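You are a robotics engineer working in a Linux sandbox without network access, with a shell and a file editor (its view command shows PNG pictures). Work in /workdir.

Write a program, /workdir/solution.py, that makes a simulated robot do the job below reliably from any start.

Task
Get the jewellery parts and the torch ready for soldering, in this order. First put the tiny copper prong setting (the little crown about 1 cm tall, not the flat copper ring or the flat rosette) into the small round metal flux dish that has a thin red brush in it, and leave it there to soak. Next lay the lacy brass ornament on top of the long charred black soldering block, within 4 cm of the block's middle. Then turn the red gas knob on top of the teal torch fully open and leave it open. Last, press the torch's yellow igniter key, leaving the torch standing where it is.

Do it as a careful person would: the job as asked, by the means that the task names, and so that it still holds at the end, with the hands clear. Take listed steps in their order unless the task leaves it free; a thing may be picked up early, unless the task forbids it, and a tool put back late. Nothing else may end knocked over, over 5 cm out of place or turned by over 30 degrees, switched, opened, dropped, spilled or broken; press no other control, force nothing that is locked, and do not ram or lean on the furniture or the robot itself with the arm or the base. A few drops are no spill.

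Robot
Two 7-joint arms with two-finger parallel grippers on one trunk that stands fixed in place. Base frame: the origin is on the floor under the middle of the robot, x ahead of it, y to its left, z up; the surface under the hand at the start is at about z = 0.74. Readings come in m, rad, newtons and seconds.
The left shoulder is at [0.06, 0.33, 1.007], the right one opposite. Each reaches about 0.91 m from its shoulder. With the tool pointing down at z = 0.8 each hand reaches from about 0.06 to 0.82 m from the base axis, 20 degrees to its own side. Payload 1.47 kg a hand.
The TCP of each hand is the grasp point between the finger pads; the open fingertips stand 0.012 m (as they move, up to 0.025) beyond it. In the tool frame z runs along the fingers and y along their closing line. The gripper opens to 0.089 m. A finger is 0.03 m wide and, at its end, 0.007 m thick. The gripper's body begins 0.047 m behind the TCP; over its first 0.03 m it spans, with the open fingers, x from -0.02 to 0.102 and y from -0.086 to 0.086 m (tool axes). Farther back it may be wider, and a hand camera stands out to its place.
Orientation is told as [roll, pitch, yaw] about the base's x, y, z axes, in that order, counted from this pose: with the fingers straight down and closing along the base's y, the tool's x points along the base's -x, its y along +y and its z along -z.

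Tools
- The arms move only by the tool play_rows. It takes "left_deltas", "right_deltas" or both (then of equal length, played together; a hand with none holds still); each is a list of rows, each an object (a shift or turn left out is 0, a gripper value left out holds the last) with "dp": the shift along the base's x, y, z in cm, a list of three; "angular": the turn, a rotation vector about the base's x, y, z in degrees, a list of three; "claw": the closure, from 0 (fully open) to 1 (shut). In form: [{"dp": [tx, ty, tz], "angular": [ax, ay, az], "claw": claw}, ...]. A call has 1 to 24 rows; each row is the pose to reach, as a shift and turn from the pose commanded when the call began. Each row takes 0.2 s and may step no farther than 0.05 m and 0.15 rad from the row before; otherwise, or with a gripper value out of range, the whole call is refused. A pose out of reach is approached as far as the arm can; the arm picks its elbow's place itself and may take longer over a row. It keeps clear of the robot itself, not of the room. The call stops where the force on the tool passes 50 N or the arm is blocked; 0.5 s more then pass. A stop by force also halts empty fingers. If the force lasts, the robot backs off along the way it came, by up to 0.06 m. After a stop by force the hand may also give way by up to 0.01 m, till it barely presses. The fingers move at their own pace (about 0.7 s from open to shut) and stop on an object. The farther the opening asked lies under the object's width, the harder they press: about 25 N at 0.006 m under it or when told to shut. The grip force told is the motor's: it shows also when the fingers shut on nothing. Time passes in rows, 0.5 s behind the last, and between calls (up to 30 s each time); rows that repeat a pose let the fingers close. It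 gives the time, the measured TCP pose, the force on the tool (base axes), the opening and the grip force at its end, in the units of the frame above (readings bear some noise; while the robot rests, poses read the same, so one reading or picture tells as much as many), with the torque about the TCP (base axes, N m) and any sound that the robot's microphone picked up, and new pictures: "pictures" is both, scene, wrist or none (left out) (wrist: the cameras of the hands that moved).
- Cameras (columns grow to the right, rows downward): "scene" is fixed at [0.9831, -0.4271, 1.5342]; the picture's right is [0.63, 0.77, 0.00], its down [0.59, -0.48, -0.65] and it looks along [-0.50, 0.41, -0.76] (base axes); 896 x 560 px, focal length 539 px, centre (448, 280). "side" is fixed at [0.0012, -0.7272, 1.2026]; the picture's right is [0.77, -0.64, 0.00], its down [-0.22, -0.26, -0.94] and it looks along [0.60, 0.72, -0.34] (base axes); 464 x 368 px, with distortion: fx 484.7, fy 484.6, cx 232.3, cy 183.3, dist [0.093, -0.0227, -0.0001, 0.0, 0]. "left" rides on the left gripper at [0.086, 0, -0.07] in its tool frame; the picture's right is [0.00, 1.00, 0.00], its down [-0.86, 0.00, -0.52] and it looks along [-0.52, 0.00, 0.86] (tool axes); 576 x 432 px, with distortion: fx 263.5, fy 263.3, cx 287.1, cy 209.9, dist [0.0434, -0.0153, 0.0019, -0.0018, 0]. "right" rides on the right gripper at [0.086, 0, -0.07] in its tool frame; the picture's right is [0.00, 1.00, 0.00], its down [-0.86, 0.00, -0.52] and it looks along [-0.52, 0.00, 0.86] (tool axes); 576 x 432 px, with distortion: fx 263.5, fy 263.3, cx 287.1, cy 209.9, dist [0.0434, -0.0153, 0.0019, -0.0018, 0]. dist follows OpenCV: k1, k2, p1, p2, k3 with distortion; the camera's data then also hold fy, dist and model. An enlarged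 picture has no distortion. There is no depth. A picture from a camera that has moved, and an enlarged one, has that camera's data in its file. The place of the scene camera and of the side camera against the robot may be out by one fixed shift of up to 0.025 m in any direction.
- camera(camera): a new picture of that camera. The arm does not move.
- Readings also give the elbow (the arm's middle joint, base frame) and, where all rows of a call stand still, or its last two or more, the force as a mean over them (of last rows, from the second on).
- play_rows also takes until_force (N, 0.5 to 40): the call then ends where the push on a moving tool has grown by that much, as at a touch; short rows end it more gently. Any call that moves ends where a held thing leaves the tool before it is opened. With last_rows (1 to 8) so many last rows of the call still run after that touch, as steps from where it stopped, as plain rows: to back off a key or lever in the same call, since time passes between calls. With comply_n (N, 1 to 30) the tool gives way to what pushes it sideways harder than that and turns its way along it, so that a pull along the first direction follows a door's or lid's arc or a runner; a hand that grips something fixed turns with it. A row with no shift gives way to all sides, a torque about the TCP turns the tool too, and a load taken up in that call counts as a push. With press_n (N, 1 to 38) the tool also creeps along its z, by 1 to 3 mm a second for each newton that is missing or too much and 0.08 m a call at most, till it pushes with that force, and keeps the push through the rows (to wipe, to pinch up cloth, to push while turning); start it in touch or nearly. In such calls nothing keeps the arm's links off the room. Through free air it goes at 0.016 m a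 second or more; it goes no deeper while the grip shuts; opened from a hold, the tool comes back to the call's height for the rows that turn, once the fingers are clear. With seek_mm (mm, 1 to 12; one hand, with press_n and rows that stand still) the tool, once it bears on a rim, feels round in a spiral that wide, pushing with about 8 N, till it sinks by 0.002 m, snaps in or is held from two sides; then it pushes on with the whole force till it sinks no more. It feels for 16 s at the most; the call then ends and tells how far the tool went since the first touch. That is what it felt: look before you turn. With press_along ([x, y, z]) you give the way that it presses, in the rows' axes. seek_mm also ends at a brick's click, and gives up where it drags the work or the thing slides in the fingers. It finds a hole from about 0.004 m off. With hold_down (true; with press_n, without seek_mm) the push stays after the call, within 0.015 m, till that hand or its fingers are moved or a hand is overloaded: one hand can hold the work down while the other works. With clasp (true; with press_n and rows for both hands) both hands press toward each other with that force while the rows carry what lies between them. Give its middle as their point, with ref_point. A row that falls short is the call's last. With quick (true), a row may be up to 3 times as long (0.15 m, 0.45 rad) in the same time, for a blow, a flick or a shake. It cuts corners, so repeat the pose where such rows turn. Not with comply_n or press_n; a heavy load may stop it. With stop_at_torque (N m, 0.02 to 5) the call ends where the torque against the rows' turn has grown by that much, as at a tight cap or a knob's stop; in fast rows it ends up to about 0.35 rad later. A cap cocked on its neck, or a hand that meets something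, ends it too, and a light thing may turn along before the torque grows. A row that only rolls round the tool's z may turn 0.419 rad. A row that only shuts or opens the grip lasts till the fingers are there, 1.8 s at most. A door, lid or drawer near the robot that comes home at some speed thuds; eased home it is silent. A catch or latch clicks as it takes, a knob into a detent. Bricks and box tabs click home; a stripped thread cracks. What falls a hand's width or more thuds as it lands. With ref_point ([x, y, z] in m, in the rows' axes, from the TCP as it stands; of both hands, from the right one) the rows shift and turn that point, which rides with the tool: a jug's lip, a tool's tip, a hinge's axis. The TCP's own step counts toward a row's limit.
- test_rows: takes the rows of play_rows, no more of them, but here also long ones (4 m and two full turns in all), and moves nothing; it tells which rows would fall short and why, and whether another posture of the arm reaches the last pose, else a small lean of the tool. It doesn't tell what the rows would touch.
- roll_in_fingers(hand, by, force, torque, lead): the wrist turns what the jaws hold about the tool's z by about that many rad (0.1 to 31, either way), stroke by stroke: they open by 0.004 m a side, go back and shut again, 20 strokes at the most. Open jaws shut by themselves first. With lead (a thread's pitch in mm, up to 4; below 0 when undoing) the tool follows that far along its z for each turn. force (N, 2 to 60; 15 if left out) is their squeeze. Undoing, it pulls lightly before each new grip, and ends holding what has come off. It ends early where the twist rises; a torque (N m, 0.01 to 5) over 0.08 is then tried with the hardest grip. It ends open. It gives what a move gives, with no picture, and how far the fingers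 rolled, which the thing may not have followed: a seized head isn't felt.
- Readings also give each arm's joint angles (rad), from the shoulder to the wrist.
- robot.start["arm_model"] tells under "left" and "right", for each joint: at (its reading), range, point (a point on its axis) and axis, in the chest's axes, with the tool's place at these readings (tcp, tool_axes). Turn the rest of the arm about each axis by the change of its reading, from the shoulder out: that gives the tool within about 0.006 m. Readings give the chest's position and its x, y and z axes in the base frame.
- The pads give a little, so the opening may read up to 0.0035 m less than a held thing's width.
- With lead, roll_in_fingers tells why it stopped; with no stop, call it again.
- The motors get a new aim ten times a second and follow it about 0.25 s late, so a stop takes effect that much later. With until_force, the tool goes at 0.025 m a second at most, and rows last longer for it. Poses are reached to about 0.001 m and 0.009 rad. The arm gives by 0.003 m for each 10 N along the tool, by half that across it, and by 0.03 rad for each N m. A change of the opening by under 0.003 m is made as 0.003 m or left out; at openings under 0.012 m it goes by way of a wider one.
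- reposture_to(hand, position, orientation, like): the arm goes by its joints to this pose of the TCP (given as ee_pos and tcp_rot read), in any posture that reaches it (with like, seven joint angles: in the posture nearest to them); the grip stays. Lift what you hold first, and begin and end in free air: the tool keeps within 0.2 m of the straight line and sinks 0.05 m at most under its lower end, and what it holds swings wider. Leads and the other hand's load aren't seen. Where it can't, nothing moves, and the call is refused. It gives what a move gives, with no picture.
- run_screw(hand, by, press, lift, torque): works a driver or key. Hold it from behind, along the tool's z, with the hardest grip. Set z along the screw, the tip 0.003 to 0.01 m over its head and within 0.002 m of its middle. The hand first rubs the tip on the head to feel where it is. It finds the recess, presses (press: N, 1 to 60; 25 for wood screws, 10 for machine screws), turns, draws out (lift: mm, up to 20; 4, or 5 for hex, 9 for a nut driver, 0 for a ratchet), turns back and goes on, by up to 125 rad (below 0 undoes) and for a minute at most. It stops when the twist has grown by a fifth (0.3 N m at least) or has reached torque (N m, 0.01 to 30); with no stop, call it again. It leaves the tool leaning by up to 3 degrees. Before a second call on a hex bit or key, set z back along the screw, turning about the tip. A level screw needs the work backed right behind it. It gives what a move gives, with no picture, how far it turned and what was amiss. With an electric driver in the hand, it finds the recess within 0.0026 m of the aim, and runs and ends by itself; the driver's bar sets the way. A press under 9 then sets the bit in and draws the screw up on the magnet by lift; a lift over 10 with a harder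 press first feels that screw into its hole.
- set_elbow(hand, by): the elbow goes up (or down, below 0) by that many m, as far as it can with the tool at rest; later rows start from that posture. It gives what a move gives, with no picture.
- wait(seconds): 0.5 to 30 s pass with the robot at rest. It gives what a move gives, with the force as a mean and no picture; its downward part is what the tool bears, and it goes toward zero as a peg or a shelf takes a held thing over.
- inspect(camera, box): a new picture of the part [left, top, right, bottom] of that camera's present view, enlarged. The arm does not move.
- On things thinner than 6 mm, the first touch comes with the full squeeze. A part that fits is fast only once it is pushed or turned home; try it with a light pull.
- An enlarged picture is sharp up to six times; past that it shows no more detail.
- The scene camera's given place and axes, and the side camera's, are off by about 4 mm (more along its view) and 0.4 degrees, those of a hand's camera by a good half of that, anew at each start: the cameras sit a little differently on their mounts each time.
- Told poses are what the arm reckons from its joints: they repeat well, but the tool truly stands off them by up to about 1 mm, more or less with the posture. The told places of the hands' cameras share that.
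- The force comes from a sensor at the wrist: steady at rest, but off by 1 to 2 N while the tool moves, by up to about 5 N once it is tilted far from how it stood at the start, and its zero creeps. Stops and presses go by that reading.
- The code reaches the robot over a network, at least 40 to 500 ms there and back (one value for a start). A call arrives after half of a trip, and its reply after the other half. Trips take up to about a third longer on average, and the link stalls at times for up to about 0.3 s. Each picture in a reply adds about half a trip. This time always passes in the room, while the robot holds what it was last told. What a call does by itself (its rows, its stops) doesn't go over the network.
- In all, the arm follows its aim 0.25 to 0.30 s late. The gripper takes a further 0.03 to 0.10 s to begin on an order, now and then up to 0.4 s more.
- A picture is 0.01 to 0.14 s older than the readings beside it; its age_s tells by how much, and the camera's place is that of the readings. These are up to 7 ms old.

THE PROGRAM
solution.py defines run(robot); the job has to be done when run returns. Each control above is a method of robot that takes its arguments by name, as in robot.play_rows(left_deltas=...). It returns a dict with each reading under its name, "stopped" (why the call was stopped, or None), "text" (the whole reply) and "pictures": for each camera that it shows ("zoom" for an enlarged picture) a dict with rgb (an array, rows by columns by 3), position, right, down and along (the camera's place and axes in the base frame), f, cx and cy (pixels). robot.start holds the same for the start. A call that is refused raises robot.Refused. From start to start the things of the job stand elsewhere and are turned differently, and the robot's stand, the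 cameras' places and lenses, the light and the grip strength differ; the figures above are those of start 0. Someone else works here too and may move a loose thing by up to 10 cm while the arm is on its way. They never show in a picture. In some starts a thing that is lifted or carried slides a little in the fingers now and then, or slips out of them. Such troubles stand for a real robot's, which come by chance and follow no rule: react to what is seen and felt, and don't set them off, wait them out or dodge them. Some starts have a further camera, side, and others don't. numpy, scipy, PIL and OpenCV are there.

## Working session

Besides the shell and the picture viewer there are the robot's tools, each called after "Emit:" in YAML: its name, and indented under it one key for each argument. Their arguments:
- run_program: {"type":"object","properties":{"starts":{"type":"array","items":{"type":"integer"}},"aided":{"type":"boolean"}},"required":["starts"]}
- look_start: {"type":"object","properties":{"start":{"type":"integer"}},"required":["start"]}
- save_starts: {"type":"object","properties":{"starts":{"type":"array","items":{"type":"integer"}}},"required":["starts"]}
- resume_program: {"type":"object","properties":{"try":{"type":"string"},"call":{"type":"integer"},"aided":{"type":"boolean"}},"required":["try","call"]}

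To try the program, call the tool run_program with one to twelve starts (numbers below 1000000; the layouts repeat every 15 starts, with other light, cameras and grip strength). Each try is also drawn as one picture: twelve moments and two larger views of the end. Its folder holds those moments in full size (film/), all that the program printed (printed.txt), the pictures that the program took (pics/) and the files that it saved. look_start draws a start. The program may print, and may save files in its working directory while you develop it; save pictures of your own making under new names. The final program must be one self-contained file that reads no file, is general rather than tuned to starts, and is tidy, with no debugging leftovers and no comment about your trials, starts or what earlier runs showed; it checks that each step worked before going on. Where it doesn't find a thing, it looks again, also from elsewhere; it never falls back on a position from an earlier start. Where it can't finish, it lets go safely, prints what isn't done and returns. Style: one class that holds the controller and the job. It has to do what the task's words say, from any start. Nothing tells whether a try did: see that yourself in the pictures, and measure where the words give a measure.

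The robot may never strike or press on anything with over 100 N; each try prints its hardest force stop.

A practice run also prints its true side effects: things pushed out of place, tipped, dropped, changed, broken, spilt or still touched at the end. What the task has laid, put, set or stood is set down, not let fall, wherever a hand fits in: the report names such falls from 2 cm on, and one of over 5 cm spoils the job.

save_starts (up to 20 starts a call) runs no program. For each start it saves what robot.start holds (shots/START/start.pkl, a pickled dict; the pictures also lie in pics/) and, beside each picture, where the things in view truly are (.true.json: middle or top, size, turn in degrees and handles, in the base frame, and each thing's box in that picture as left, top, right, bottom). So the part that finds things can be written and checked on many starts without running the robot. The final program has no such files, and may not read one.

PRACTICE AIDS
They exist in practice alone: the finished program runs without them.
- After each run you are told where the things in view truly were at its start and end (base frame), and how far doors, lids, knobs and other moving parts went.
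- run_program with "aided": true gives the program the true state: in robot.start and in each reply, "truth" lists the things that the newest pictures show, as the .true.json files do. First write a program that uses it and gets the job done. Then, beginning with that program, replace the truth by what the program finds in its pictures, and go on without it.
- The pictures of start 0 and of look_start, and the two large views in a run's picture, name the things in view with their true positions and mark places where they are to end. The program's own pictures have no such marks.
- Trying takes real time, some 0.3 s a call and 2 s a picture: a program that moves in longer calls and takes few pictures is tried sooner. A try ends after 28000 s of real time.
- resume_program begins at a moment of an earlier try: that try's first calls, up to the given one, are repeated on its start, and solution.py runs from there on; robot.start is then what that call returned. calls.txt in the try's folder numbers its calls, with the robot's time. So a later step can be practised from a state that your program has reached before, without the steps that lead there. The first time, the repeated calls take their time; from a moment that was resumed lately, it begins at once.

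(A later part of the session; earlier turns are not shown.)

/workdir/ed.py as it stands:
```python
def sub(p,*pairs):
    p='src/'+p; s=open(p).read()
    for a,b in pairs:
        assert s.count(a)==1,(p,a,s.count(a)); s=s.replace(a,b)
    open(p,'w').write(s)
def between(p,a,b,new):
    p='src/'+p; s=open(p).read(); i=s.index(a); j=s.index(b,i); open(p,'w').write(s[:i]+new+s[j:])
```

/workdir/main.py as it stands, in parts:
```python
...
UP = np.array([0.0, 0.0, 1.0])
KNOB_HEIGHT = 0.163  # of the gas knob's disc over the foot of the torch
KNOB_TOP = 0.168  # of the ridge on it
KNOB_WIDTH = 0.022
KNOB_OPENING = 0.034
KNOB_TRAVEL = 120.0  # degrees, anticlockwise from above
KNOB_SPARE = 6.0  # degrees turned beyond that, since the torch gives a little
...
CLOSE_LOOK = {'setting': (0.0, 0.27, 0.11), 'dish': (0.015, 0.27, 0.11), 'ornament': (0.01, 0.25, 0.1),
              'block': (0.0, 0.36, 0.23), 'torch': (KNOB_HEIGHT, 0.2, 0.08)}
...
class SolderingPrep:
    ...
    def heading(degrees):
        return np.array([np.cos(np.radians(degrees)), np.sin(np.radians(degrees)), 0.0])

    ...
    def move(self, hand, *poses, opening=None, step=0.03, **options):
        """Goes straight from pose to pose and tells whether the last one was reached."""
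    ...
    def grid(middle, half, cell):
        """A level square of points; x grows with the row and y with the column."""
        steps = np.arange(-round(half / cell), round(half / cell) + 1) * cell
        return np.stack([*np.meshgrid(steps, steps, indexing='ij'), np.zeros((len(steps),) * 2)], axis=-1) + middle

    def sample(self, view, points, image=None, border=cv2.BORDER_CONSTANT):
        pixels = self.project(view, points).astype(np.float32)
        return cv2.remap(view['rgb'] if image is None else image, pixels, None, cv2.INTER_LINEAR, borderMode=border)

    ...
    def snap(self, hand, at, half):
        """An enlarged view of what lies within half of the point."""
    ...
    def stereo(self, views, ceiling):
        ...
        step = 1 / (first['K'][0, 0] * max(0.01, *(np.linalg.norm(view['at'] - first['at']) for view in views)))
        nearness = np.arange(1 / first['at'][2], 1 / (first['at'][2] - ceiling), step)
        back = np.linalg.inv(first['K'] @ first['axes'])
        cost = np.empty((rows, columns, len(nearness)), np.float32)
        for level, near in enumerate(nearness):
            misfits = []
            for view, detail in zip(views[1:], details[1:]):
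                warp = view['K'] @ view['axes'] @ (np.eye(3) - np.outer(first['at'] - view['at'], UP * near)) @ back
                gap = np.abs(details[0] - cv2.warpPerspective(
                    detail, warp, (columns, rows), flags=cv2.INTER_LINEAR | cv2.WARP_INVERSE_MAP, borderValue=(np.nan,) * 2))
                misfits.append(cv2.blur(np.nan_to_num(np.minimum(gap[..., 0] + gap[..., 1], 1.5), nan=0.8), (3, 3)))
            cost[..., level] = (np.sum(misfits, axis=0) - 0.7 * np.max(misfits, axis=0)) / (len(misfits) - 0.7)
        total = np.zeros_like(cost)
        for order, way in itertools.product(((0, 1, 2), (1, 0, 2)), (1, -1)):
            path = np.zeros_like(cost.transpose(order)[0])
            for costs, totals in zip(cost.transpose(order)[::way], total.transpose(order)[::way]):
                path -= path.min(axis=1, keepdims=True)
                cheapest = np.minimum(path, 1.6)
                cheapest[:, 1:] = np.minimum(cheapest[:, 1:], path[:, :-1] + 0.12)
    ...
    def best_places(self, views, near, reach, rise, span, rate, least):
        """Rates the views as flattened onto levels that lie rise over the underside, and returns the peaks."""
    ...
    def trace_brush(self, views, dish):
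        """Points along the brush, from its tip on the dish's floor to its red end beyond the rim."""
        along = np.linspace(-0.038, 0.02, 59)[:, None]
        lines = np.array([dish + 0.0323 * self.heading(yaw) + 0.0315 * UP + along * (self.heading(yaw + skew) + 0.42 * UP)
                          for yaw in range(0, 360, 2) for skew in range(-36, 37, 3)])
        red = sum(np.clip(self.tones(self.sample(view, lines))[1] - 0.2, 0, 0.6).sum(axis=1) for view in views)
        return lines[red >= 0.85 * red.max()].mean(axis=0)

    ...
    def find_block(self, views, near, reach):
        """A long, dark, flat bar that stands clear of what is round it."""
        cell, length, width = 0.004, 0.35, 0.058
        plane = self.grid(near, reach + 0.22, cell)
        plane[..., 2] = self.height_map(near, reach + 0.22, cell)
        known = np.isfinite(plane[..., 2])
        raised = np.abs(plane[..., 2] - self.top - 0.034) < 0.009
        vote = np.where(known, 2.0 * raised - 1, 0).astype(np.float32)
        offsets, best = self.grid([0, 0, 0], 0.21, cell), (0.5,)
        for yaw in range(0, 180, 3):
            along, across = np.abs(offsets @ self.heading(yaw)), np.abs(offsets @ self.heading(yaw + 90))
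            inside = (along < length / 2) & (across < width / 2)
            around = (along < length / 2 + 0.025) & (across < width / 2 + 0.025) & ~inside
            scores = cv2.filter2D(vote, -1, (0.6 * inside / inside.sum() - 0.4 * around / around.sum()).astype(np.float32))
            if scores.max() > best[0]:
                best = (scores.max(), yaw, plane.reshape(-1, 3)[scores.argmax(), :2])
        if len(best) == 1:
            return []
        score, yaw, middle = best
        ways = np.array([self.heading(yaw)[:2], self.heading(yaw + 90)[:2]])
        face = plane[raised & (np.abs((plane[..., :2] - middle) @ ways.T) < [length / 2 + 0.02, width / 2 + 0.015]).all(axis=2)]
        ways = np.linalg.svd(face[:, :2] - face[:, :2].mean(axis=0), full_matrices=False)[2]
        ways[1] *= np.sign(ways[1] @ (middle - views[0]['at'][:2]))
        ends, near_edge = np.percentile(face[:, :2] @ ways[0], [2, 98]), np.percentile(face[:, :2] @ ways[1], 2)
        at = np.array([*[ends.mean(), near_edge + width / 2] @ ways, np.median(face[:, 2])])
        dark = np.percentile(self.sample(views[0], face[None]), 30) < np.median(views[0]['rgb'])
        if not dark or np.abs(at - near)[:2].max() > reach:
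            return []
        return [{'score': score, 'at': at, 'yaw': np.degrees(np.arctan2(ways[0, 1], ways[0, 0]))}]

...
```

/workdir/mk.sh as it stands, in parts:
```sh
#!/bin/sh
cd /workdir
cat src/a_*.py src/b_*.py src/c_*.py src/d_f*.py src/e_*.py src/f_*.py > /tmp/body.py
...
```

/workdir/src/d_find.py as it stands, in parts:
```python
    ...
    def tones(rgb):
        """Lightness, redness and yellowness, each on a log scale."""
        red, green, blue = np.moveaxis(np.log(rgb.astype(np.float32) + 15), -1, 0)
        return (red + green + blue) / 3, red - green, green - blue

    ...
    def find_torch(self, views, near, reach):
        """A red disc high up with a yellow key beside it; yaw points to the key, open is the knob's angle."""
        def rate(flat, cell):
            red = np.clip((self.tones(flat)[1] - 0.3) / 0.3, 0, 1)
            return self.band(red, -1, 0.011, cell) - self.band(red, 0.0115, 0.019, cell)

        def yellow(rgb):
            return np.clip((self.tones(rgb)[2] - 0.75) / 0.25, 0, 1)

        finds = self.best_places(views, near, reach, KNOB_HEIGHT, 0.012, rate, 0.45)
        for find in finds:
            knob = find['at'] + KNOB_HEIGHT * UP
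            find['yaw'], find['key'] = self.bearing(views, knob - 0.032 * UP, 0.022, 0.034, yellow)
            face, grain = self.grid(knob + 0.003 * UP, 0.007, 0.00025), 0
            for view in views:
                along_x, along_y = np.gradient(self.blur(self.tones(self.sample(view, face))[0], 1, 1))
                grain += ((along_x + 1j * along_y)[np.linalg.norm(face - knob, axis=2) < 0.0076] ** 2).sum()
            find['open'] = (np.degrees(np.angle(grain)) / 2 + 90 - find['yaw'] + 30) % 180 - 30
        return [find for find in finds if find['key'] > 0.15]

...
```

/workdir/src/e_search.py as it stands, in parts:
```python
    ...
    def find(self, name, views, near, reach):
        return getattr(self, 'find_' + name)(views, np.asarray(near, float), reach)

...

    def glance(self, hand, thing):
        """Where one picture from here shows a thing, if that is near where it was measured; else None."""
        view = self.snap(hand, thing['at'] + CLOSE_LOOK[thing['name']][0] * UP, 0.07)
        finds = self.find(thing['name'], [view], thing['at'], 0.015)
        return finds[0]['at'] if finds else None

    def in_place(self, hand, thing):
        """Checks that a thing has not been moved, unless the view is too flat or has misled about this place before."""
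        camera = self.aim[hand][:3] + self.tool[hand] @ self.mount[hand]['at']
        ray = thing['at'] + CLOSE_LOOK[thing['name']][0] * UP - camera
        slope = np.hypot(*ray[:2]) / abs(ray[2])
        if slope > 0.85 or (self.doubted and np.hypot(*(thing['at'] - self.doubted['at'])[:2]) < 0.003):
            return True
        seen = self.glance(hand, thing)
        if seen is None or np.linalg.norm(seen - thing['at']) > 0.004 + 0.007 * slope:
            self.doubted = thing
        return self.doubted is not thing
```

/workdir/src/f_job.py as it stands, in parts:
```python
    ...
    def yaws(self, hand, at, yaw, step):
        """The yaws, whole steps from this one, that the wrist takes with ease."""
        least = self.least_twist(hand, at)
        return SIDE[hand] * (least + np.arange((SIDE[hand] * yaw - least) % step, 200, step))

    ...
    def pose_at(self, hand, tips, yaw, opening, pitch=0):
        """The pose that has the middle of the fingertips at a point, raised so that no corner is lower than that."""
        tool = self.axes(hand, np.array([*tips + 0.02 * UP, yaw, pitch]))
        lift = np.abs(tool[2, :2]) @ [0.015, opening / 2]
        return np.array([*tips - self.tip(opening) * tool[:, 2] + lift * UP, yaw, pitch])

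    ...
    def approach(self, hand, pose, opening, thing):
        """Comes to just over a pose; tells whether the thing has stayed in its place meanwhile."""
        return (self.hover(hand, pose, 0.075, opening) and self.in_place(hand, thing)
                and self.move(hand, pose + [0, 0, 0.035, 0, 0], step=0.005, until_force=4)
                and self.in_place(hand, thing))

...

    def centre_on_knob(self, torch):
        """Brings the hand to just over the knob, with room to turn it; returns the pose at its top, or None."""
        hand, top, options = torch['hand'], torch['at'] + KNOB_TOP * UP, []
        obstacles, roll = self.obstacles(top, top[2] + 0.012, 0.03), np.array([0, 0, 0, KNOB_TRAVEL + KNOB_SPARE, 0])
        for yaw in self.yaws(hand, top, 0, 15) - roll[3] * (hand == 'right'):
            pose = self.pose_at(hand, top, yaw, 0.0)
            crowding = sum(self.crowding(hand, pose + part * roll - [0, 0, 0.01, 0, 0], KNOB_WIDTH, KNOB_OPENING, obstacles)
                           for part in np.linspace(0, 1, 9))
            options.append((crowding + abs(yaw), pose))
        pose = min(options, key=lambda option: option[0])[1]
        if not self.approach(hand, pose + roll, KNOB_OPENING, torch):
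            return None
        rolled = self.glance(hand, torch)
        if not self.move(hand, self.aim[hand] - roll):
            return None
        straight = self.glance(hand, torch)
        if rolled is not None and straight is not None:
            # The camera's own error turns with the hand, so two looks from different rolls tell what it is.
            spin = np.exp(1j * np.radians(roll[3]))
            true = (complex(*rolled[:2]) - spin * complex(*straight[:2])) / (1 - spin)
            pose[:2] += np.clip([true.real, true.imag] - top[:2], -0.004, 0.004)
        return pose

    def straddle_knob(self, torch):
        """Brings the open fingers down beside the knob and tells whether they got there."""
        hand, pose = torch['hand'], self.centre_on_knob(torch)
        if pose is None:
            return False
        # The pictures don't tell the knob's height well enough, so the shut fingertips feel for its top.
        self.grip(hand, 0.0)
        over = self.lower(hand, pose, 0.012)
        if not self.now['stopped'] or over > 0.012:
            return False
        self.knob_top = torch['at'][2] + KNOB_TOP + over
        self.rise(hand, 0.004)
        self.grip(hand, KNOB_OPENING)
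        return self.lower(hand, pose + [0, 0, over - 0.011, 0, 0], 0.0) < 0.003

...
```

```bash
cd /workdir; cat > /tmp/e.py <<'EOF'
import sys; sys.path.insert(0,'/workdir')
from ed import *
between('f_job.py',"    def centre_on_knob(self, torch):","    def straddle_knob(self, torch):",
'''    def red_middle(self, hand, knob):
        """Where a picture from here puts the middle of the red patch round the knob, as x + iy."""
        plane = self.grid(knob, 0.02, 0.0003)
        red = self.tones(self.sample(self.snap(hand, knob, 0.07), plane))[1]
        weights = np.clip((red - 0.3) / 0.15, 1e-6, 1) * (np.linalg.norm(plane - knob, axis=2) < 0.02)
        return np.average(plane @ [1, 1j, 0], weights=weights)

    def centre_on_knob(self, torch):
        """Brings the hand to just over the knob, with room to turn it; returns the pose at its top, or None."""
        hand, top, options = torch['hand'], torch['at'] + KNOB_TOP * UP, []
        obstacles, roll = self.obstacles(top, top[2] + 0.012, 0.03), np.array([0, 0, 0, KNOB_TRAVEL + KNOB_SPARE, 0])
        for yaw in self.yaws(hand, top, 0, 15) - roll[3] * (hand == 'right'):
            pose = self.pose_at(hand, top, yaw, 0.0)
            turning = np.linspace(pose, pose + roll, 9) - [0, 0, 0.01, 0, 0]
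            crowding = sum(self.crowding(hand, part, KNOB_WIDTH, KNOB_OPENING, obstacles) for part in turning)
            options.append((crowding + abs(yaw), pose))
        pose = min(options, key=lambda option: option[0])[1]
        if not self.approach(hand, pose + roll, KNOB_OPENING, torch):
            return None
        rolled = self.red_middle(hand, torch['at'] + KNOB_HEIGHT * UP)
        if not self.move(hand, self.aim[hand] - roll):
            return None
        straight = self.red_middle(hand, torch['at'] + KNOB_HEIGHT * UP)
        # The camera's own error turns with the hand, so two looks from different rolls tell what it is.
        spin = np.exp(1j * np.radians(roll[3]))
        true = (rolled - spin * straight) / (1 - spin)
        pose[:2] += np.clip([true.real, true.imag] - top[:2], -0.003, 0.003)
        return pose

''')
sub('d_find.py',("        return [find for find in finds if find['key'] > 0.15]","        return [find for find in finds if find['key'] > 0.15 or len(views) == 1]"))
between('e_search.py',"    def glance(self, hand, thing):","    def in_place(self, hand, thing):","")
sub('e_search.py',
("""        ray = thing['at'] + CLOSE_LOOK[thing['name']][0] * UP - camera
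        slope = np.hypot(*ray[:2]) / abs(ray[2])
""","""        middle = thing['at'] + CLOSE_LOOK[thing['name']][0] * UP
        slope = np.hypot(*(middle - camera)[:2]) / abs(middle - camera)[2]
"""),
("""        seen = self.glance(hand, thing)
        if seen is None or np.linalg.norm(seen - thing['at']) > 0.004 + 0.007 * slope:""",
"""        finds = self.find(thing['name'], [self.snap(hand, middle, 0.07)], thing['at'], 0.015)
        if not finds or np.linalg.norm(finds[0]['at'] - thing['at']) > 0.004 + 0.007 * slope:"""))
EOF
cat ed.py; python3 /tmp/e.py; grep -n "glance" src/*.py; grep -n "def centre_on_knob\|def straddle_knob\|def in_place" src/*.py; awk 'length>120 {print FILENAME":"FNR": "$0}' src/[a-f]_*.py
```

```text
def sub(p,*pairs):
    p='src/'+p; s=open(p).read()
    for a,b in pairs:
        assert s.count(a)==1,(p,a,s.count(a)); s=s.replace(a,b)
    open(p,'w').write(s)
def between(p,a,b,new):
    p='src/'+p; s=open(p).read(); i=s.index(a); j=s.index(b,i); open(p,'w').write(s[:i]+new+s[j:])
src/dev_key.py:12:        def in_place(self,*a): return True
src/dev_log.py:16:    def in_place(self,hand,thing):
src/dev_log.py:20:    def straddle_knob(self,t):
src/e_search.py:68:    def in_place(self, hand, thing):
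src/f_job.py:214:    def centre_on_knob(self, torch):
src/f_job.py:236:    def straddle_knob(self, torch):
src/b_motion.py:133:                 options.append((way[:, 2].mean() + 0.1 * np.linalg.norm(np.diff(way[:, :2], axis=0), axis=1).sum(), way))
src/c_see.py:147:                     detail, warp, (columns, rows), flags=cv2.INTER_LINEAR | cv2.WARP_INVERSE_MAP, borderValue=(np.nan,) * 2))
src/c_see.py:163:         level = best[..., 0] + np.clip((below - above) / (2 * np.maximum(np.maximum(below, above) - here, 0.02)), -0.7, 0.7)
src/d_find.py:49:         plane, levels, scores = self.grid([*near[:2], rise], reach + 0.04, cell), self.levels(views, near, reach, span), []
src/d_find.py:78:         lines = np.array([dish + 0.0323 * self.heading(yaw) + 0.0315 * UP + along * (self.heading(yaw + skew) + 0.42 * UP)
src/d_find.py:114:         """A cage of two olive hoops round fretwork, flat or else tilted; turn has its leaves along x and its axis on z."""
src/d_find.py:123:         finds = [dict(find, turn=np.eye(3)) for find in self.best_places(views, near, reach, 0.016, 0.042, level_hoop, 0.45)]
src/d_find.py:177:             scores = cv2.filter2D(vote, -1, (0.6 * inside / inside.sum() - 0.4 * around / around.sum()).astype(np.float32))
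src/d_find.py:184:         face = plane[raised & (np.abs((plane[..., :2] - middle) @ ways.T) < [length / 2 + 0.02, width / 2 + 0.015]).all(axis=2)]
src/d_find.py:220:                 cv2.line(canvas, tuple(pixels[0]), tuple(pixels[1]), colour, max(1, round(6 * radius / cell)), cv2.LINE_8, 4)
src/d_find.py:244:                 scores = np.mean([cv2.matchTemplate(*pair, cv2.TM_CCOEFF_NORMED) for pair in zip(layer, drawings)], axis=0)
```

```bash
cd /workdir; cat > /tmp/e.py <<'EOF'
import sys; sys.path.insert(0,'/workdir')
from ed import *
sub('b_motion.py',("""                options.append((way[:, 2].mean() + 0.1 * np.linalg.norm(np.diff(way[:, :2], axis=0), axis=1).sum(), way))
""","""                length = np.linalg.norm(np.diff(way[:, :2], axis=0), axis=1).sum()
                options.append((way[:, 2].mean() + 0.1 * length, way))
"""))
sub('c_see.py',("""                gap = np.abs(details[0] - cv2.warpPerspective(
                    detail, warp, (columns, rows), flags=cv2.INTER_LINEAR | cv2.WARP_INVERSE_MAP, borderValue=(np.nan,) * 2))
""","""                gap = np.abs(details[0] - cv2.warpPerspective(detail, warp, (columns, rows), borderValue=(np.nan,) * 2,
                                                              flags=cv2.INTER_LINEAR | cv2.WARP_INVERSE_MAP))
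"""),
("""        level = best[..., 0] + np.clip((below - above) / (2 * np.maximum(np.maximum(below, above) - here, 0.02)), -0.7, 0.7)
""","""        slope = np.maximum(np.maximum(below, above) - here, 0.02)
        level = best[..., 0] + np.clip((below - above) / (2 * slope), -0.7, 0.7)
"""))
sub('d_find.py',
("""        plane, levels, scores = self.grid([*near[:2], rise], reach + 0.04, cell), self.levels(views, near, reach, span), []
""","""        plane = self.grid([*near[:2], rise], reach + 0.04, cell)
        levels, scores = self.levels(views, near, reach, span), []
"""),
("""        along = np.linspace(-0.038, 0.02, 59)[:, None]
        lines = np.array([dish + 0.0323 * self.heading(yaw) + 0.0315 * UP + along * (self.heading(yaw + skew) + 0.42 * UP)
""","""        rim, along = dish + 0.0315 * UP, np.linspace(-0.038, 0.02, 59)[:, None]
        lines = np.array([rim + 0.0323 * self.heading(yaw) + along * (self.heading(yaw + skew) + 0.42 * UP)
"""),
('''"""A cage of two olive hoops round fretwork, flat or else tilted; turn has its leaves along x and its axis on z."""''',
 '''"""Two olive hoops round fretwork, flat or else tilted; turn has its leaves along x and its axis along z."""'''),
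("""        finds = [dict(find, turn=np.eye(3)) for find in self.best_places(views, near, reach, 0.016, 0.042, level_hoop, 0.45)]
""","""        finds = [dict(find, turn=np.eye(3))
                 for find in self.best_places(views, near, reach, 0.016, 0.042, level_hoop, 0.45)]
"""),
("""            scores = cv2.filter2D(vote, -1, (0.6 * inside / inside.sum() - 0.4 * around / around.sum()).astype(np.float32))
""","""            pattern = 0.6 * inside / inside.sum() - 0.4 * around / around.sum()
            scores = cv2.filter2D(vote, -1, pattern.astype(np.float32))
"""),
("""        face = plane[raised & (np.abs((plane[..., :2] - middle) @ ways.T) < [length / 2 + 0.02, width / 2 + 0.015]).all(axis=2)]
""","""        apart = np.abs((plane[..., :2] - middle) @ ways.T)
        face = plane[raised & (apart < [length / 2 + 0.02, width / 2 + 0.015]).all(axis=2)]
"""),
("self.top - 0.034) < 0.009","self.top - 0.033) < 0.009"),
("""                cv2.line(canvas, tuple(pixels[0]), tuple(pixels[1]), colour, max(1, round(6 * radius / cell)), cv2.LINE_8, 4)
""","""                cv2.line(canvas, *map(tuple, pixels), colour, max(1, round(6 * radius / cell)), cv2.LINE_8, 4)
"""),
("""                scores = np.mean([cv2.matchTemplate(*pair, cv2.TM_CCOEFF_NORMED) for pair in zip(layer, drawings)], axis=0)
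""","""                scores = np.mean([cv2.matchTemplate(flat, drawing, cv2.TM_CCOEFF_NORMED)
                                  for flat, drawing in zip(layer, drawings)], axis=0)
"""))
EOF
python3 /tmp/e.py; ./mk.sh; awk 'length>120 {print FILENAME":"FNR": "$0}' main.py; python3 -m pyflakes main.py 2>&1 | head; wc main.py; rm -rf src_v4; cp -r src src_v4
```

```text
python3.13: No module named pyflakes
 1135  7974 67135 main.py
```

Emit:
run_program:
  starts: [68,69,70,71,72,73]

```text
start 68: the program ran to its end; ended at 422 s after 260 calls; force stops 0; side effects: none; picture: runs/026_start68/film.png
truly, at the start (base frame, m): copper prong setting middle [0.571, -0.035, 0.744], turned -85.0 degrees; flux dish middle [0.39, 0.064, 0.755], turned -90.0 degrees; brass filigree ornament middle [0.753, -0.26, 0.749], turned -98.0 degrees; charred soldering block middle [0.486, 0.218, 0.761], turned -90.0 degrees; torch gas knob middle [0.62, 0.04, 0.901], turned to 0.0 degrees (shut 0.0, open 120.0); torch igniter key middle [0.593, 0.04, 0.871], slid to -0.0 (shut 0.0, open 0.005); flux brush middle [0.387, 0.086, 0.768], turned -91.0 degrees; sooted clay tile middle [0.439, 0.224, 0.744], turned -90.0 degrees; round wooden block middle [0.453, 0.025, 0.781], turned -90.0 degrees; broken black tile middle [0.537, 0.248, 0.744], turned -90.0 degrees; butane torch middle [0.635, 0.04, 0.818], turned -90.0 degrees; chain nose pliers handle middle [0.384, -0.117, 0.745], turned to 0.0 degrees (shut 0.0, open 35.0); chain nose pliers middle [0.412, -0.116, 0.745], turned -90.0 degrees; bent copper strip middle [0.446, -0.149, 0.74], turned -90.0 degrees; copper halo ring middle [0.385, -0.028, 0.741], turned -90.0 degrees; steel binding wire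 middle [0.441, -0.06, 0.74], turned -90.0 degrees
truly, at the end (base frame, m): copper prong setting middle [0.38, 0.055, 0.759], turned 151.0 degrees; flux dish middle [0.387, 0.064, 0.755], turned -90.0 degrees; brass filigree ornament middle [0.493, 0.216, 0.782], turned -78.0 degrees; charred soldering block middle [0.486, 0.218, 0.761], turned -90.0 degrees; torch gas knob middle [0.622, 0.034, 0.901], turned to 119.4 degrees (shut 0.0, open 120.0); torch igniter key middle [0.596, 0.025, 0.871], slid to -0.0 (shut 0.0, open 0.005); phone middle [0.483, -0.481, 0.794], turned -132.0 degrees; small plastic disc middle [0.41, -0.409, 0.742], turned -90.0 degrees; phone stand middle [0.46, -0.458, 0.77], turned -132.0 degrees; brass shanked ball burr middle [0.429, -0.337, 0.742], turned -90.0 degrees; rusty chasing punch middle [0.444, -0.292, 0.746], turned -90.0 degrees
truly, parts that move: torch gas knob turns from 0 (shut) to 120 (open) degrees: 0 at the start, 0 to 120 on the way, 119.4 at the end; torch igniter key slides from 0 (shut) to 5 (open) mm: -0 at the start, -0 to 5 on the way, -0 at the end; chain nose pliers handle turns from 0 (shut) to 35 (open) degrees: 0 at the start, 0 to 0 on the way, 0 at the end; soldering tweezers leaf turns from 0 (shut) to 2 (open) degrees: -0 at the start, -0 to -0 on the way, -0 at the end; blue lined tool drawer slides from 0 (shut) to 330 (open) mm: 0 at the start, 0 to 0 on the way, 0 at the end
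  118 c68 L setting r 0.80 [ 0.57   -0.0345  0.741 ] 4
  127 c76 plan r 238 [4. 0.] w0.011+11
  142 c83 lower [ 0.561 -0.035  0.768  4.     0.   ] over -0.0030 touch F 0.0
  145 c85 grip 0.003 -> 0.0113
  158 c91 lower [   0.386    0.063    0.782 -120.       0.   ] over 0.0021 touch F -0.1
  177 c104 L setting l 0.84 [0.3805 0.0518 0.755 ] 62
  202 c122 L ornament r 0.95 [ 0.7545 -0.2515  0.737 ] -102
  218 c132 plan r 833 [-50. -15.] w0.049+11
  236 c139 lower [  0.755  -0.252   0.773 -49.813 -15.   ] over -0.0001  F -0.8
  237 c140 grip 0.003 -> 0.0492
  252 c145 lower [  0.491   0.222   0.809 -30.    -15.   ] over -0.0024 touch F -0.3
  273 c158 L ornament l 0.99 [0.4921 0.2205 0.771 ] -81
  289 c174 L torch l 0.88 [0.6195 0.037  0.741 ] 180 open=0
  314 c187 knob [0.6204 0.0373 0.9236 0.    ] True
  346 c208 L torch l 0.93 [0.6215 0.0315 0.741 ] -165 open=111
  371 c221 knob [0.6224 0.031  0.9234 0.    ] True
  383 c233 L torch l 0.95 [0.62  0.03  0.741] -159 open=119
  399 c239 ['heard: click'] w 0.0476
  414 c250 L torch l 0.88 [0.6205 0.031  0.743 ] -160 open=119

start 69: the program ran to its end; ended at 358 s after 233 calls; force stops 0; side effects: none; picture: runs/026_start69/film.png
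truly, at the start (base frame, m): copper prong setting middle [0.362, -0.204, 0.744], turned -74.0 degrees; flux dish middle [0.389, 0.064, 0.755], turned -90.0 degrees; brass filigree ornament middle [0.753, -0.26, 0.749], turned -98.0 degrees; charred soldering block middle [0.486, 0.218, 0.761], turned -90.0 degrees; torch gas knob middle [0.62, 0.04, 0.901], turned to 0.0 degrees (shut 0.0, open 120.0); torch igniter key middle [0.593, 0.04, 0.871], slid to -0.0 (shut 0.0, open 0.005); flux brush middle [0.387, 0.086, 0.768], turned -91.0 degrees; round wooden block middle [0.453, 0.025, 0.781], turned -90.0 degrees; sooted clay tile middle [0.439, 0.224, 0.744], turned -90.0 degrees; butane torch middle [0.635, 0.04, 0.818], turned -90.0 degrees; broken black tile middle [0.537, 0.248, 0.744], turned -90.0 degrees; copper halo ring middle [0.385, -0.028, 0.741], turned -90.0 degrees; steel binding wire middle [0.441, -0.06, 0.74], turned -90.0 degrees; chain nose pliers handle middle [0.384, -0.117, 0.745], turned to 0.0 degrees (shut 0.0, open 35.0); chain nose pliers middle [0.412, -0.116, 0.745], turned -90.0 degrees; bent copper strip middle [0.447, -0.149, 0.74], turned -90.0 degrees
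truly, at the end (base frame, m): copper prong setting middle [0.387, 0.062, 0.759], turned -120.0 degrees; flux dish middle [0.389, 0.064, 0.755], turned -90.0 degrees; brass filigree ornament middle [0.487, 0.22, 0.782], turned -77.0 degrees; charred soldering block middle [0.486, 0.218, 0.761], turned -90.0 degrees; torch gas knob middle [0.621, 0.04, 0.901], turned to 120.0 degrees (shut 0.0, open 120.0); torch igniter key middle [0.594, 0.038, 0.871], slid to -0.0 (shut 0.0, open 0.005); phone middle [0.483, -0.481, 0.794], turned -132.0 degrees; small plastic disc middle [0.41, -0.409, 0.742], turned -90.0 degrees; phone stand middle [0.46, -0.458, 0.77], turned -132.0 degrees; brass shanked ball burr middle [0.429, -0.337, 0.742], turned -90.0 degrees; rusty chasing punch middle [0.444, -0.292, 0.746], turned -90.0 degrees; fine copper wire middle [0.449, -0.292, 0.74], turned -90.0 degrees; fine copper wire middle [0.451, -0.289, 0.74], turned -90.0 degrees
truly, parts that move: torch gas knob turns from 0 (shut) to 120 (open) degrees: 0 at the start, 0 to 120 on the way, 120 at the end; torch igniter key slides from 0 (shut) to 5 (open) mm: -0 at the start, -0 to 5 on the way, -0 at the end; chain nose pliers handle turns from 0 (shut) to 35 (open) degrees: 0 at the start, 0 to 0 on the way, 0 at the end; soldering tweezers leaf turns from 0 (shut) to 2 (open) degrees: -0 at the start, -0 to -0 on the way, -0 at the end; blue lined tool drawer slides from 0 (shut) to 330 (open) mm: 0 at the start, 0 to 0 on the way, 0 at the end
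  114 c68 L setting r 0.76 [ 0.3627 -0.2047  0.7385] 16
  121 c76 plan r 2 [-74.   0.] w0.011+11
  133 c82 lower [  0.363  -0.205   0.766 -74.      0.   ] over -0.0007 touch F 0.2
  135 c84 grip 0.003 -> 0.0112
  144 c89 lower [   0.387    0.062    0.783 -120.       0.   ] over 0.0029 touch F 0.4
  162 c102 L setting l 0.77 [0.3855 0.0632 0.7525] 60
  183 c120 L ornament r 0.95 [ 0.756  -0.2525  0.7365] -102
  201 c130 plan r 655 [-50. -15.] w0.049+11
  218 c137 lower [  0.756  -0.253   0.772 -49.9   -15.   ] over -0.0001  F 0.9
  219 c138 grip 0.003 -> 0.0491
  233 c143 lower [  0.487   0.225   0.807 -30.    -15.   ] over -0.0004 touch F 0.5
  252 c156 L ornament l 0.98 [0.4842 0.2286 0.7685] -80
  267 c172 L torch l 0.87 [0.618  0.0405 0.7385] 179 open=1
  292 c185 knob [0.6194 0.0404 0.9201 0.    ] True
  322 c206 L torch l 0.95 [0.6175 0.0405 0.7385] -176 open=122
  337 c212 ['heard: click'] w 0.0476
  350 c223 L torch l 0.89 [0.6185 0.041  0.7385] -176 open=121

start 70: the program ran to its end; ended at 365 s after 236 calls; force stops 0; side effects: none; picture: runs/026_start70/film.png
truly, at the start (base frame, m): copper prong setting middle [0.316, 0.045, 0.744], turned 152.0 degrees; flux dish middle [0.34, 0.114, 0.755], turned -90.0 degrees; brass filigree ornament middle [0.703, -0.21, 0.749], turned -98.0 degrees; charred soldering block middle [0.436, 0.268, 0.761], turned -90.0 degrees; torch gas knob middle [0.57, 0.09, 0.901], turned to 0.0 degrees (shut 0.0, open 120.0); torch igniter key middle [0.543, 0.09, 0.871], slid to -0.0 (shut 0.0, open 0.005); flux brush middle [0.337, 0.136, 0.768], turned -91.0 degrees; sooted clay tile middle [0.389, 0.274, 0.744], turned -90.0 degrees; round wooden block middle [0.403, 0.075, 0.781], turned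 -90.0 degrees; broken black tile middle [0.487, 0.298, 0.744], turned -90.0 degrees; butane torch middle [0.585, 0.09, 0.818], turned -90.0 degrees; chain nose pliers middle [0.362, -0.066, 0.745], turned -90.0 degrees; bent copper strip middle [0.397, -0.099, 0.74], turned -90.0 degrees; chain nose pliers handle middle [0.334, -0.067, 0.745], turned to 0.0 degrees (shut 0.0, open 35.0); clay crucible middle [0.455, -0.182, 0.754], turned -98.0 degrees; bright copper wire middle [0.412, -0.164, 0.742], turned -90.0 degrees
truly, at the end (base frame, m): copper prong setting middle [0.33, 0.109, 0.759], turned -30.0 degrees; flux dish middle [0.337, 0.112, 0.755], turned -90.0 degrees; brass filigree ornament middle [0.439, 0.268, 0.782], turned -78.0 degrees; charred soldering block middle [0.436, 0.268, 0.761], turned -90.0 degrees; torch gas knob middle [0.57, 0.091, 0.901], turned to 120.0 degrees (shut 0.0, open 120.0); torch igniter key middle [0.543, 0.089, 0.871], slid to -0.0 (shut 0.0, open 0.005); phone middle [0.433, -0.431, 0.794], turned -132.0 degrees; phone stand middle [0.41, -0.408, 0.77], turned -132.0 degrees; small plastic disc middle [0.36, -0.359, 0.742], turned -90.0 degrees; brass shanked ball burr middle [0.379, -0.287, 0.742], turned -90.0 degrees; sooted clay tile middle [0.389, 0.274, 0.744], turned -90.0 degrees; balled tissue middle [0.479, -0.35, 0.749]; brass sheet middle [0.448, -0.294, 0.74], turned -90.0 degrees; red wire coil middle [0.46, -0.291, 0.759], turned -90.0 degrees; rusty chasing punch middle [0.394, -0.242, 0.746], turned -90.0 degrees
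truly, parts that move: torch gas knob turns from 0 (shut) to 120 (open) degrees: 0 at the start, 0 to 120 on the way, 120 at the end; torch igniter key slides from 0 (shut) to 5 (open) mm: -0 at the start, -0 to 5 on the way, -0 at the end; chain nose pliers handle turns from 0 (shut) to 35 (open) degrees: 0 at the start, 0 to 0 on the way, 0 at the end; soldering tweezers leaf turns from 0 (shut) to 2 (open) degrees: -0 at the start, -0 to -0 on the way, -0 at the end; blue lined tool drawer slides from 0 (shut) to 330 (open) mm: 0 at the start, 0 to 0 on the way, 0 at the end
  117 c70 L setting l 0.77 [0.3151 0.0453 0.7405] 62
  124 c78 plan l 300 [-28.   0.] w0.011+7
  135 c84 lower [  0.312   0.047   0.768 -28.      0.   ] over -0.0024 touch F -0.1
  138 c86 grip 0.003 -> 0.0113
  152 c92 lower [  0.335   0.109   0.783 150.      0.   ] over 0.0039 touch F 0.7
  166 c104 L setting l 0.73 [0.3292 0.1089 0.7565] 60
  188 c122 L ornament r 0.96 [ 0.705  -0.201   0.7385] -102
  202 c132 plan r 925 [-57. -15.] w0.049+11
  219 c139 lower [  0.705  -0.201   0.774 -56.732 -15.   ] over 0.0001  F -0.5
  221 c140 grip 0.003 -> 0.0493
  236 c145 lower [  0.437   0.275   0.811 -37.5   -15.   ] over -0.0024 touch F 0.1
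  256 c159 L ornament l 0.99 [0.437  0.2756 0.7725] -82
  272 c175 L torch l 0.90 [0.569  0.0905 0.7405] 179 open=1
  296 c188 knob [0.5696 0.0899 0.922  0.    ] True
  328 c209 L torch l 0.96 [0.5675 0.091  0.7425] -177 open=122
  343 c215 ['heard: click'] w 0.0476
  357 c226 L torch l 0.88 [0.568  0.091  0.7425] -178 open=122

start 71: the program ran to its end; ended at 392 s after 232 calls; force stops 0; side effects: none; picture: runs/026_start71/film.png
truly, at the start (base frame, m): copper prong setting middle [0.53, -0.061, 0.744], turned 137.0 degrees; flux dish middle [0.389, 0.064, 0.755], turned -90.0 degrees; brass filigree ornament middle [0.753, -0.26, 0.749], turned -98.0 degrees; charred soldering block middle [0.486, 0.218, 0.761], turned -90.0 degrees; torch gas knob middle [0.62, 0.04, 0.901], turned to 0.0 degrees (shut 0.0, open 120.0); torch igniter key middle [0.593, 0.04, 0.871], slid to -0.0 (shut 0.0, open 0.005); flux brush middle [0.387, 0.086, 0.768], turned -91.0 degrees; round wooden block middle [0.453, 0.025, 0.781], turned -90.0 degrees; sooted clay tile middle [0.439, 0.224, 0.744], turned -90.0 degrees; butane torch middle [0.635, 0.04, 0.818], turned -90.0 degrees; broken black tile middle [0.537, 0.248, 0.744], turned -90.0 degrees; chain nose pliers handle middle [0.384, -0.117, 0.745], turned to 0.0 degrees (shut 0.0, open 35.0); chain nose pliers middle [0.412, -0.116, 0.745], turned -90.0 degrees; bent copper strip middle [0.447, -0.149, 0.74], turned -90.0 degrees; fine copper wire middle [0.442, -0.233, 0.74], turned -90.0 degrees; bright copper wire middle [0.462, -0.214, 0.742], turned -90.0 degrees
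truly, at the end (base frame, m): copper prong setting middle [0.387, 0.054, 0.759], turned 70.0 degrees; flux dish middle [0.39, 0.062, 0.755], turned -90.0 degrees; brass filigree ornament middle [0.491, 0.221, 0.782], turned -69.0 degrees; charred soldering block middle [0.486, 0.218, 0.761], turned -90.0 degrees; torch gas knob middle [0.625, 0.041, 0.901], turned to 120.0 degrees (shut 0.0, open 120.0); torch igniter key middle [0.598, 0.039, 0.871], slid to -0.0 (shut 0.0, open 0.005); phone middle [0.483, -0.481, 0.794], turned -132.0 degrees; small plastic disc middle [0.41, -0.409, 0.742], turned -90.0 degrees; phone stand middle [0.46, -0.458, 0.77], turned -132.0 degrees; brass shanked ball burr middle [0.429, -0.337, 0.742], turned -90.0 degrees; rusty chasing punch middle [0.444, -0.292, 0.746], turned -90.0 degrees; fine copper wire middle [0.449, -0.292, 0.74], turned -90.0 degrees; fine copper wire middle [0.451, -0.289, 0.74], turned -90.0 degrees; red wire coil middle [0.51, -0.341, 0.759], turned -90.0 degrees; brass sheet middle [0.498, -0.344, 0.74], turned -90.0 degrees
truly, parts that move: torch gas knob turns from 0 (shut) to 120 (open) degrees: 0 at the start, 0 to 120 on the way, 120 at the end; torch igniter key slides from 0 (shut) to 5 (open) mm: -0 at the start, -0 to 5 on the way, -0 at the end; chain nose pliers handle turns from 0 (shut) to 35 (open) degrees: 0 at the start, 0 to 0 on the way, 0 at the end; soldering tweezers leaf turns from 0 (shut) to 2 (open) degrees: -0 at the start, -0 to -0 on the way, -0 at the end; blue lined tool drawer slides from 0 (shut) to 330 (open) mm: 0 at the start, 0 to 0 on the way, 0 at the end
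  122 c68 L setting r 0.81 [ 0.53   -0.061   0.7362] 46
  130 c76 plan r 90 [-44.   0.] w0.011+11
  143 c82 lower [  0.526  -0.057   0.764 -44.      0.   ] over 0.0024 touch F 0.5
  146 c84 grip 0.003 -> 0.0112
  156 c89 lower [   0.389    0.061    0.783 -110.       0.   ] over 0.0018 touch F 0.0
  177 c102 L setting l 0.85 [0.3881 0.0551 0.7502] 70
  201 c120 L ornament r 0.94 [ 0.756  -0.252   0.7342] -102
  219 c130 plan r 697 [-57. -15.] w0.049+11
  238 c137 lower [  0.756  -0.252   0.77  -57.122 -15.   ] over 0.0001  F 0.6
  240 c138 grip 0.003 -> 0.0490
  254 c143 lower [  0.489   0.227   0.806 -37.5   -15.   ] over -0.0006 touch F 0.4
  277 c156 L ornament l 0.98 [0.4898 0.2295 0.7662] -72
  294 c172 L torch l 0.90 [0.6205 0.041  0.7382] 179 open=2
  321 c185 knob [0.6203 0.0409 0.9218 0.    ] True
  353 c206 L torch l 0.96 [0.622  0.0415 0.7362] -177 open=121
  368 c212 ['heard: click'] w 0.0475
  383 c223 L torch l 0.90 [0.625  0.042  0.7382] -177 open=121

start 72: the program ran to its end; ended at 397 s after 255 calls; force stops 0; side effects: none; picture: runs/026_start72/film.png
truly, at the start (base frame, m): copper prong setting middle [0.311, -0.191, 0.744], turned -140.0 degrees; flux dish middle [0.34, 0.064, 0.755], turned -90.0 degrees; brass filigree ornament middle [0.703, -0.26, 0.749], turned -98.0 degrees; charred soldering block middle [0.436, 0.218, 0.761], turned -90.0 degrees; torch gas knob middle [0.57, 0.04, 0.901], turned to 0.0 degrees (shut 0.0, open 120.0); torch igniter key middle [0.543, 0.04, 0.871], slid to -0.0 (shut 0.0, open 0.005); clay crucible middle [0.455, -0.232, 0.754], turned -98.0 degrees; bright copper wire middle [0.441, -0.189, 0.741], turned -90.0 degrees; brass square middle [0.416, -0.194, 0.74],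 turned -90.0 degrees; bright copper wire middle [0.412, -0.214, 0.742], turned -90.0 degrees; thick copper wire middle [0.422, -0.219, 0.741], turned -90.0 degrees; bent copper strip middle [0.396, -0.149, 0.74], turned -90.0 degrees; chain nose pliers middle [0.362, -0.116, 0.745], turned -90.0 degrees; pumice stone middle [0.51, -0.214, 0.748], turned -70.0 degrees; fine copper wire middle [0.392, -0.233, 0.74], turned -90.0 degrees; rotary handpiece middle [0.504, -0.256, 0.753], turned -90.0 degrees
truly, at the end (base frame, m): copper prong setting middle [0.333, 0.056, 0.759], turned 149.0 degrees; flux dish middle [0.339, 0.065, 0.755], turned -90.0 degrees; brass filigree ornament middle [0.437, 0.218, 0.782], turned -80.0 degrees; charred soldering block middle [0.436, 0.218, 0.761], turned -90.0 degrees; torch gas knob middle [0.572, 0.04, 0.901], turned to 120.0 degrees (shut 0.0, open 120.0); torch igniter key middle [0.545, 0.038, 0.871], slid to -0.0 (shut 0.0, open 0.005); phone middle [0.433, -0.481, 0.794], turned -132.0 degrees; small plastic disc middle [0.36, -0.409, 0.742], turned -90.0 degrees; phone stand middle [0.41, -0.458, 0.77], turned -132.0 degrees; brass shanked ball burr middle [0.379, -0.337, 0.742], turned -90.0 degrees; rusty chasing punch middle [0.394, -0.292, 0.746], turned -90.0 degrees; balled tissue middle [0.479, -0.4, 0.749]; red wire coil middle [0.46, -0.341, 0.759], turned -90.0 degrees; brass sheet middle [0.448, -0.344, 0.74], turned -90.0 degrees; brass sheet middle [0.481, -0.332, 0.74], turned -90.0 degrees; sooted clay tile middle [0.389, 0.224, 0.744], turned -90.0 degrees
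truly, parts that move: torch gas knob turns from 0 (shut) to 120 (open) degrees: 0 at the start, 0 to 120 on the way, 120 at the end; torch igniter key slides from 0 (shut) to 5 (open) mm: -0 at the start, -0 to 5 on the way, -0 at the end; soldering tweezers leaf turns from 0 (shut) to 2 (open) degrees: -0 at the start, -0 to -0 on the way, -0 at the end; blue lined tool drawer slides from 0 (shut) to 330 (open) mm: 0 at the start, 0 to 0 on the way, 0 at the end; chain nose pliers handle turns from 0 (shut) to 35 (open) degrees: 0 at the start, 0 to 0 on the way, 0 at the end
  120 c68 L setting r 0.71 [ 0.3126 -0.192   0.7385] 40
  130 c76 plan r 1 [-50.   0.] w0.011+11
  136 c80 NOT THERE setting hoversetting35
  146 c89 L setting r 0.78 [ 0.3431 -0.2192  0.7405] 58
  155 c97 plan r 226 [-32.   0.] w0.011+11
  167 c103 lower [  0.335  -0.214   0.768 -32.      0.   ] over -0.0029 touch F 0.6
  169 c105 grip 0.003 -> 0.0112
  181 c111 lower [   0.338    0.062    0.783 -120.       0.   ] over 0.0037 touch F 0.8
  200 c124 L setting l 0.81 [0.3323 0.0547 0.7545] 60
  222 c142 L ornament r 0.96 [ 0.706  -0.253   0.7365] -101
  239 c152 plan r 605 [-56. -15.] w0.049+11
  256 c159 lower [  0.706  -0.253   0.772 -56.086 -15.   ] over -0.0000  F 0.2
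  258 c160 grip 0.003 -> 0.0491
  273 c165 lower [  0.438   0.224   0.809 -37.5   -15.   ] over -0.0029 touch F 0.3
  291 c178 L ornament l 0.99 [0.4358 0.2254 0.7705] -83
  306 c194 L torch l 0.90 [0.569  0.039  0.7405] 179 open=1
  331 c207 knob [0.57   0.0391 0.922  0.    ] True
  360 c228 L torch l 0.95 [0.569  0.0395 0.7405] -176 open=121
  375 c234 ['heard: click'] w 0.0476
  389 c245 L torch l 0.90 [0.5705 0.0395 0.7405] -176 open=121

start 73: the program ran to its end; ended at 394 s after 258 calls; force stops 0; side effects: none; picture: runs/026_start73/film.png
truly, at the start (base frame, m): copper prong setting middle [0.425, -0.073, 0.744], turned -158.0 degrees; flux dish middle [0.29, 0.064, 0.755], turned -90.0 degrees; brass filigree ornament middle [0.653, -0.26, 0.749], turned -98.0 degrees; charred soldering block middle [0.386, 0.218, 0.761], turned -90.0 degrees; torch gas knob middle [0.52, 0.04, 0.901], turned to 0.0 degrees (shut 0.0, open 120.0); torch igniter key middle [0.493, 0.04, 0.871], slid to -0.0 (shut 0.0, open 0.005); butane torch middle [0.535, 0.04, 0.818], turned -90.0 degrees; broken black tile middle [0.437, 0.248, 0.744], turned -90.0 degrees; clay crucible middle [0.405, -0.232, 0.754], turned -98.0 degrees; lid middle [0.712, -0.057, 1.053], turned -90.0 degrees; sooted clay tile middle [0.339, 0.224, 0.744], turned -90.0 degrees; pumice stone middle [0.46, -0.214, 0.748], turned -70.0 degrees; dapping punch middle [0.484, -0.169, 0.75], turned -90.0 degrees; round wooden block middle [0.353, 0.025, 0.781], turned -90.0 degrees; rotary handpiece middle [0.454, -0.256, 0.753], turned -90.0 degrees; bright copper wire middle [0.391, -0.189, 0.741], turned -90.0 degrees
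truly, at the end (base frame, m): copper prong setting middle [0.286, 0.056, 0.759], turned 150.0 degrees; flux dish middle [0.29, 0.064, 0.755], turned -90.0 degrees; brass filigree ornament middle [0.387, 0.221, 0.782], turned -76.0 degrees; charred soldering block middle [0.386, 0.218, 0.761], turned -90.0 degrees; torch gas knob middle [0.521, 0.039, 0.901], turned to 119.9 degrees (shut 0.0, open 120.0); torch igniter key middle [0.495, 0.033, 0.871], slid to -0.0 (shut 0.0, open 0.005); phone middle [0.383, -0.481, 0.794], turned -132.0 degrees; phone stand middle [0.36, -0.458, 0.77], turned -132.0 degrees; small plastic disc middle [0.31, -0.409, 0.742], turned -90.0 degrees; brass shanked ball burr middle [0.329, -0.337, 0.742], turned -90.0 degrees; balled tissue middle [0.429, -0.4, 0.749]; red wire coil middle [0.41, -0.341, 0.759], turned -90.0 degrees; brass sheet middle [0.398, -0.344, 0.74], turned -90.0 degrees; rusty chasing punch middle [0.344, -0.292, 0.746], turned -90.0 degrees; fine copper wire middle [0.349, -0.292, 0.74], turned -90.0 degrees; brass sheet middle [0.431, -0.332, 0.74], turned -90.0 degrees
truly, parts that move: torch gas knob turns from 0 (shut) to 120 (open) degrees: 0 at the start, 0 to 120 on the way, 119.9 at the end; torch igniter key slides from 0 (shut) to 5 (open) mm: -0 at the start, -0 to 5 on the way, -0 at the end; soldering tweezers leaf turns from 0 (shut) to 2 (open) degrees: -0 at the start, -0 to -0 on the way, -0 at the end; chain nose pliers handle turns from 0 (shut) to 35 (open) degrees: 0 at the start, 0 to 0 on the way, 0 at the end; blue lined tool drawer slides from 0 (shut) to 330 (open) mm: 0 at the start, 0 to 0 on the way, 0 at the end
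  113 c68 L setting r 0.79 [ 0.4275 -0.072   0.738 ] 22
  120 c76 plan r 63 [-68.   0.] w0.011+11
  132 c82 lower [  0.425  -0.066   0.765 -68.      0.   ] over 0.0003 touch F 1.0
  134 c84 grip 0.003 -> 0.0111
  145 c90 lower [   0.289    0.063    0.783 -120.       0.   ] over 0.0033 touch F 0.7
  163 c103 L setting l 0.75 [0.2854 0.0557 0.752 ] 60
  185 c121 L ornament r 0.96 [ 0.657 -0.252  0.734] -100
  199 c131 plan r 707 [-55. -15.] w0.049+11
  216 c138 lower [  0.657  -0.252   0.77  -55.441 -15.   ] over 0.0004  F 0.6
  218 c139 grip 0.003 -> 0.0485
  231 c144 lower [  0.387   0.227   0.807 -37.5   -15.   ] over -0.0019 touch F 0.2
  252 c157 L ornament l 0.98 [0.3849 0.2282 0.77  ] -79
  267 c173 L torch l 0.92 [0.519  0.0395 0.738 ] 179 open=1
  292 c186 knob [0.5197 0.0389 0.9214 0.    ] True
  323 c207 L torch l 0.95 [0.5185 0.0385 0.738 ] -173 open=118
  346 c220 knob [0.5188 0.0379 0.9214 0.    ] True
  357 c232 L torch l 0.95 [0.5185 0.038  0.738 ] -167 open=120
  372 c238 ['heard: click'] w 0.0477
  386 c249 L torch l 0.90 [0.52  0.039 0.738] -167 open=119
```

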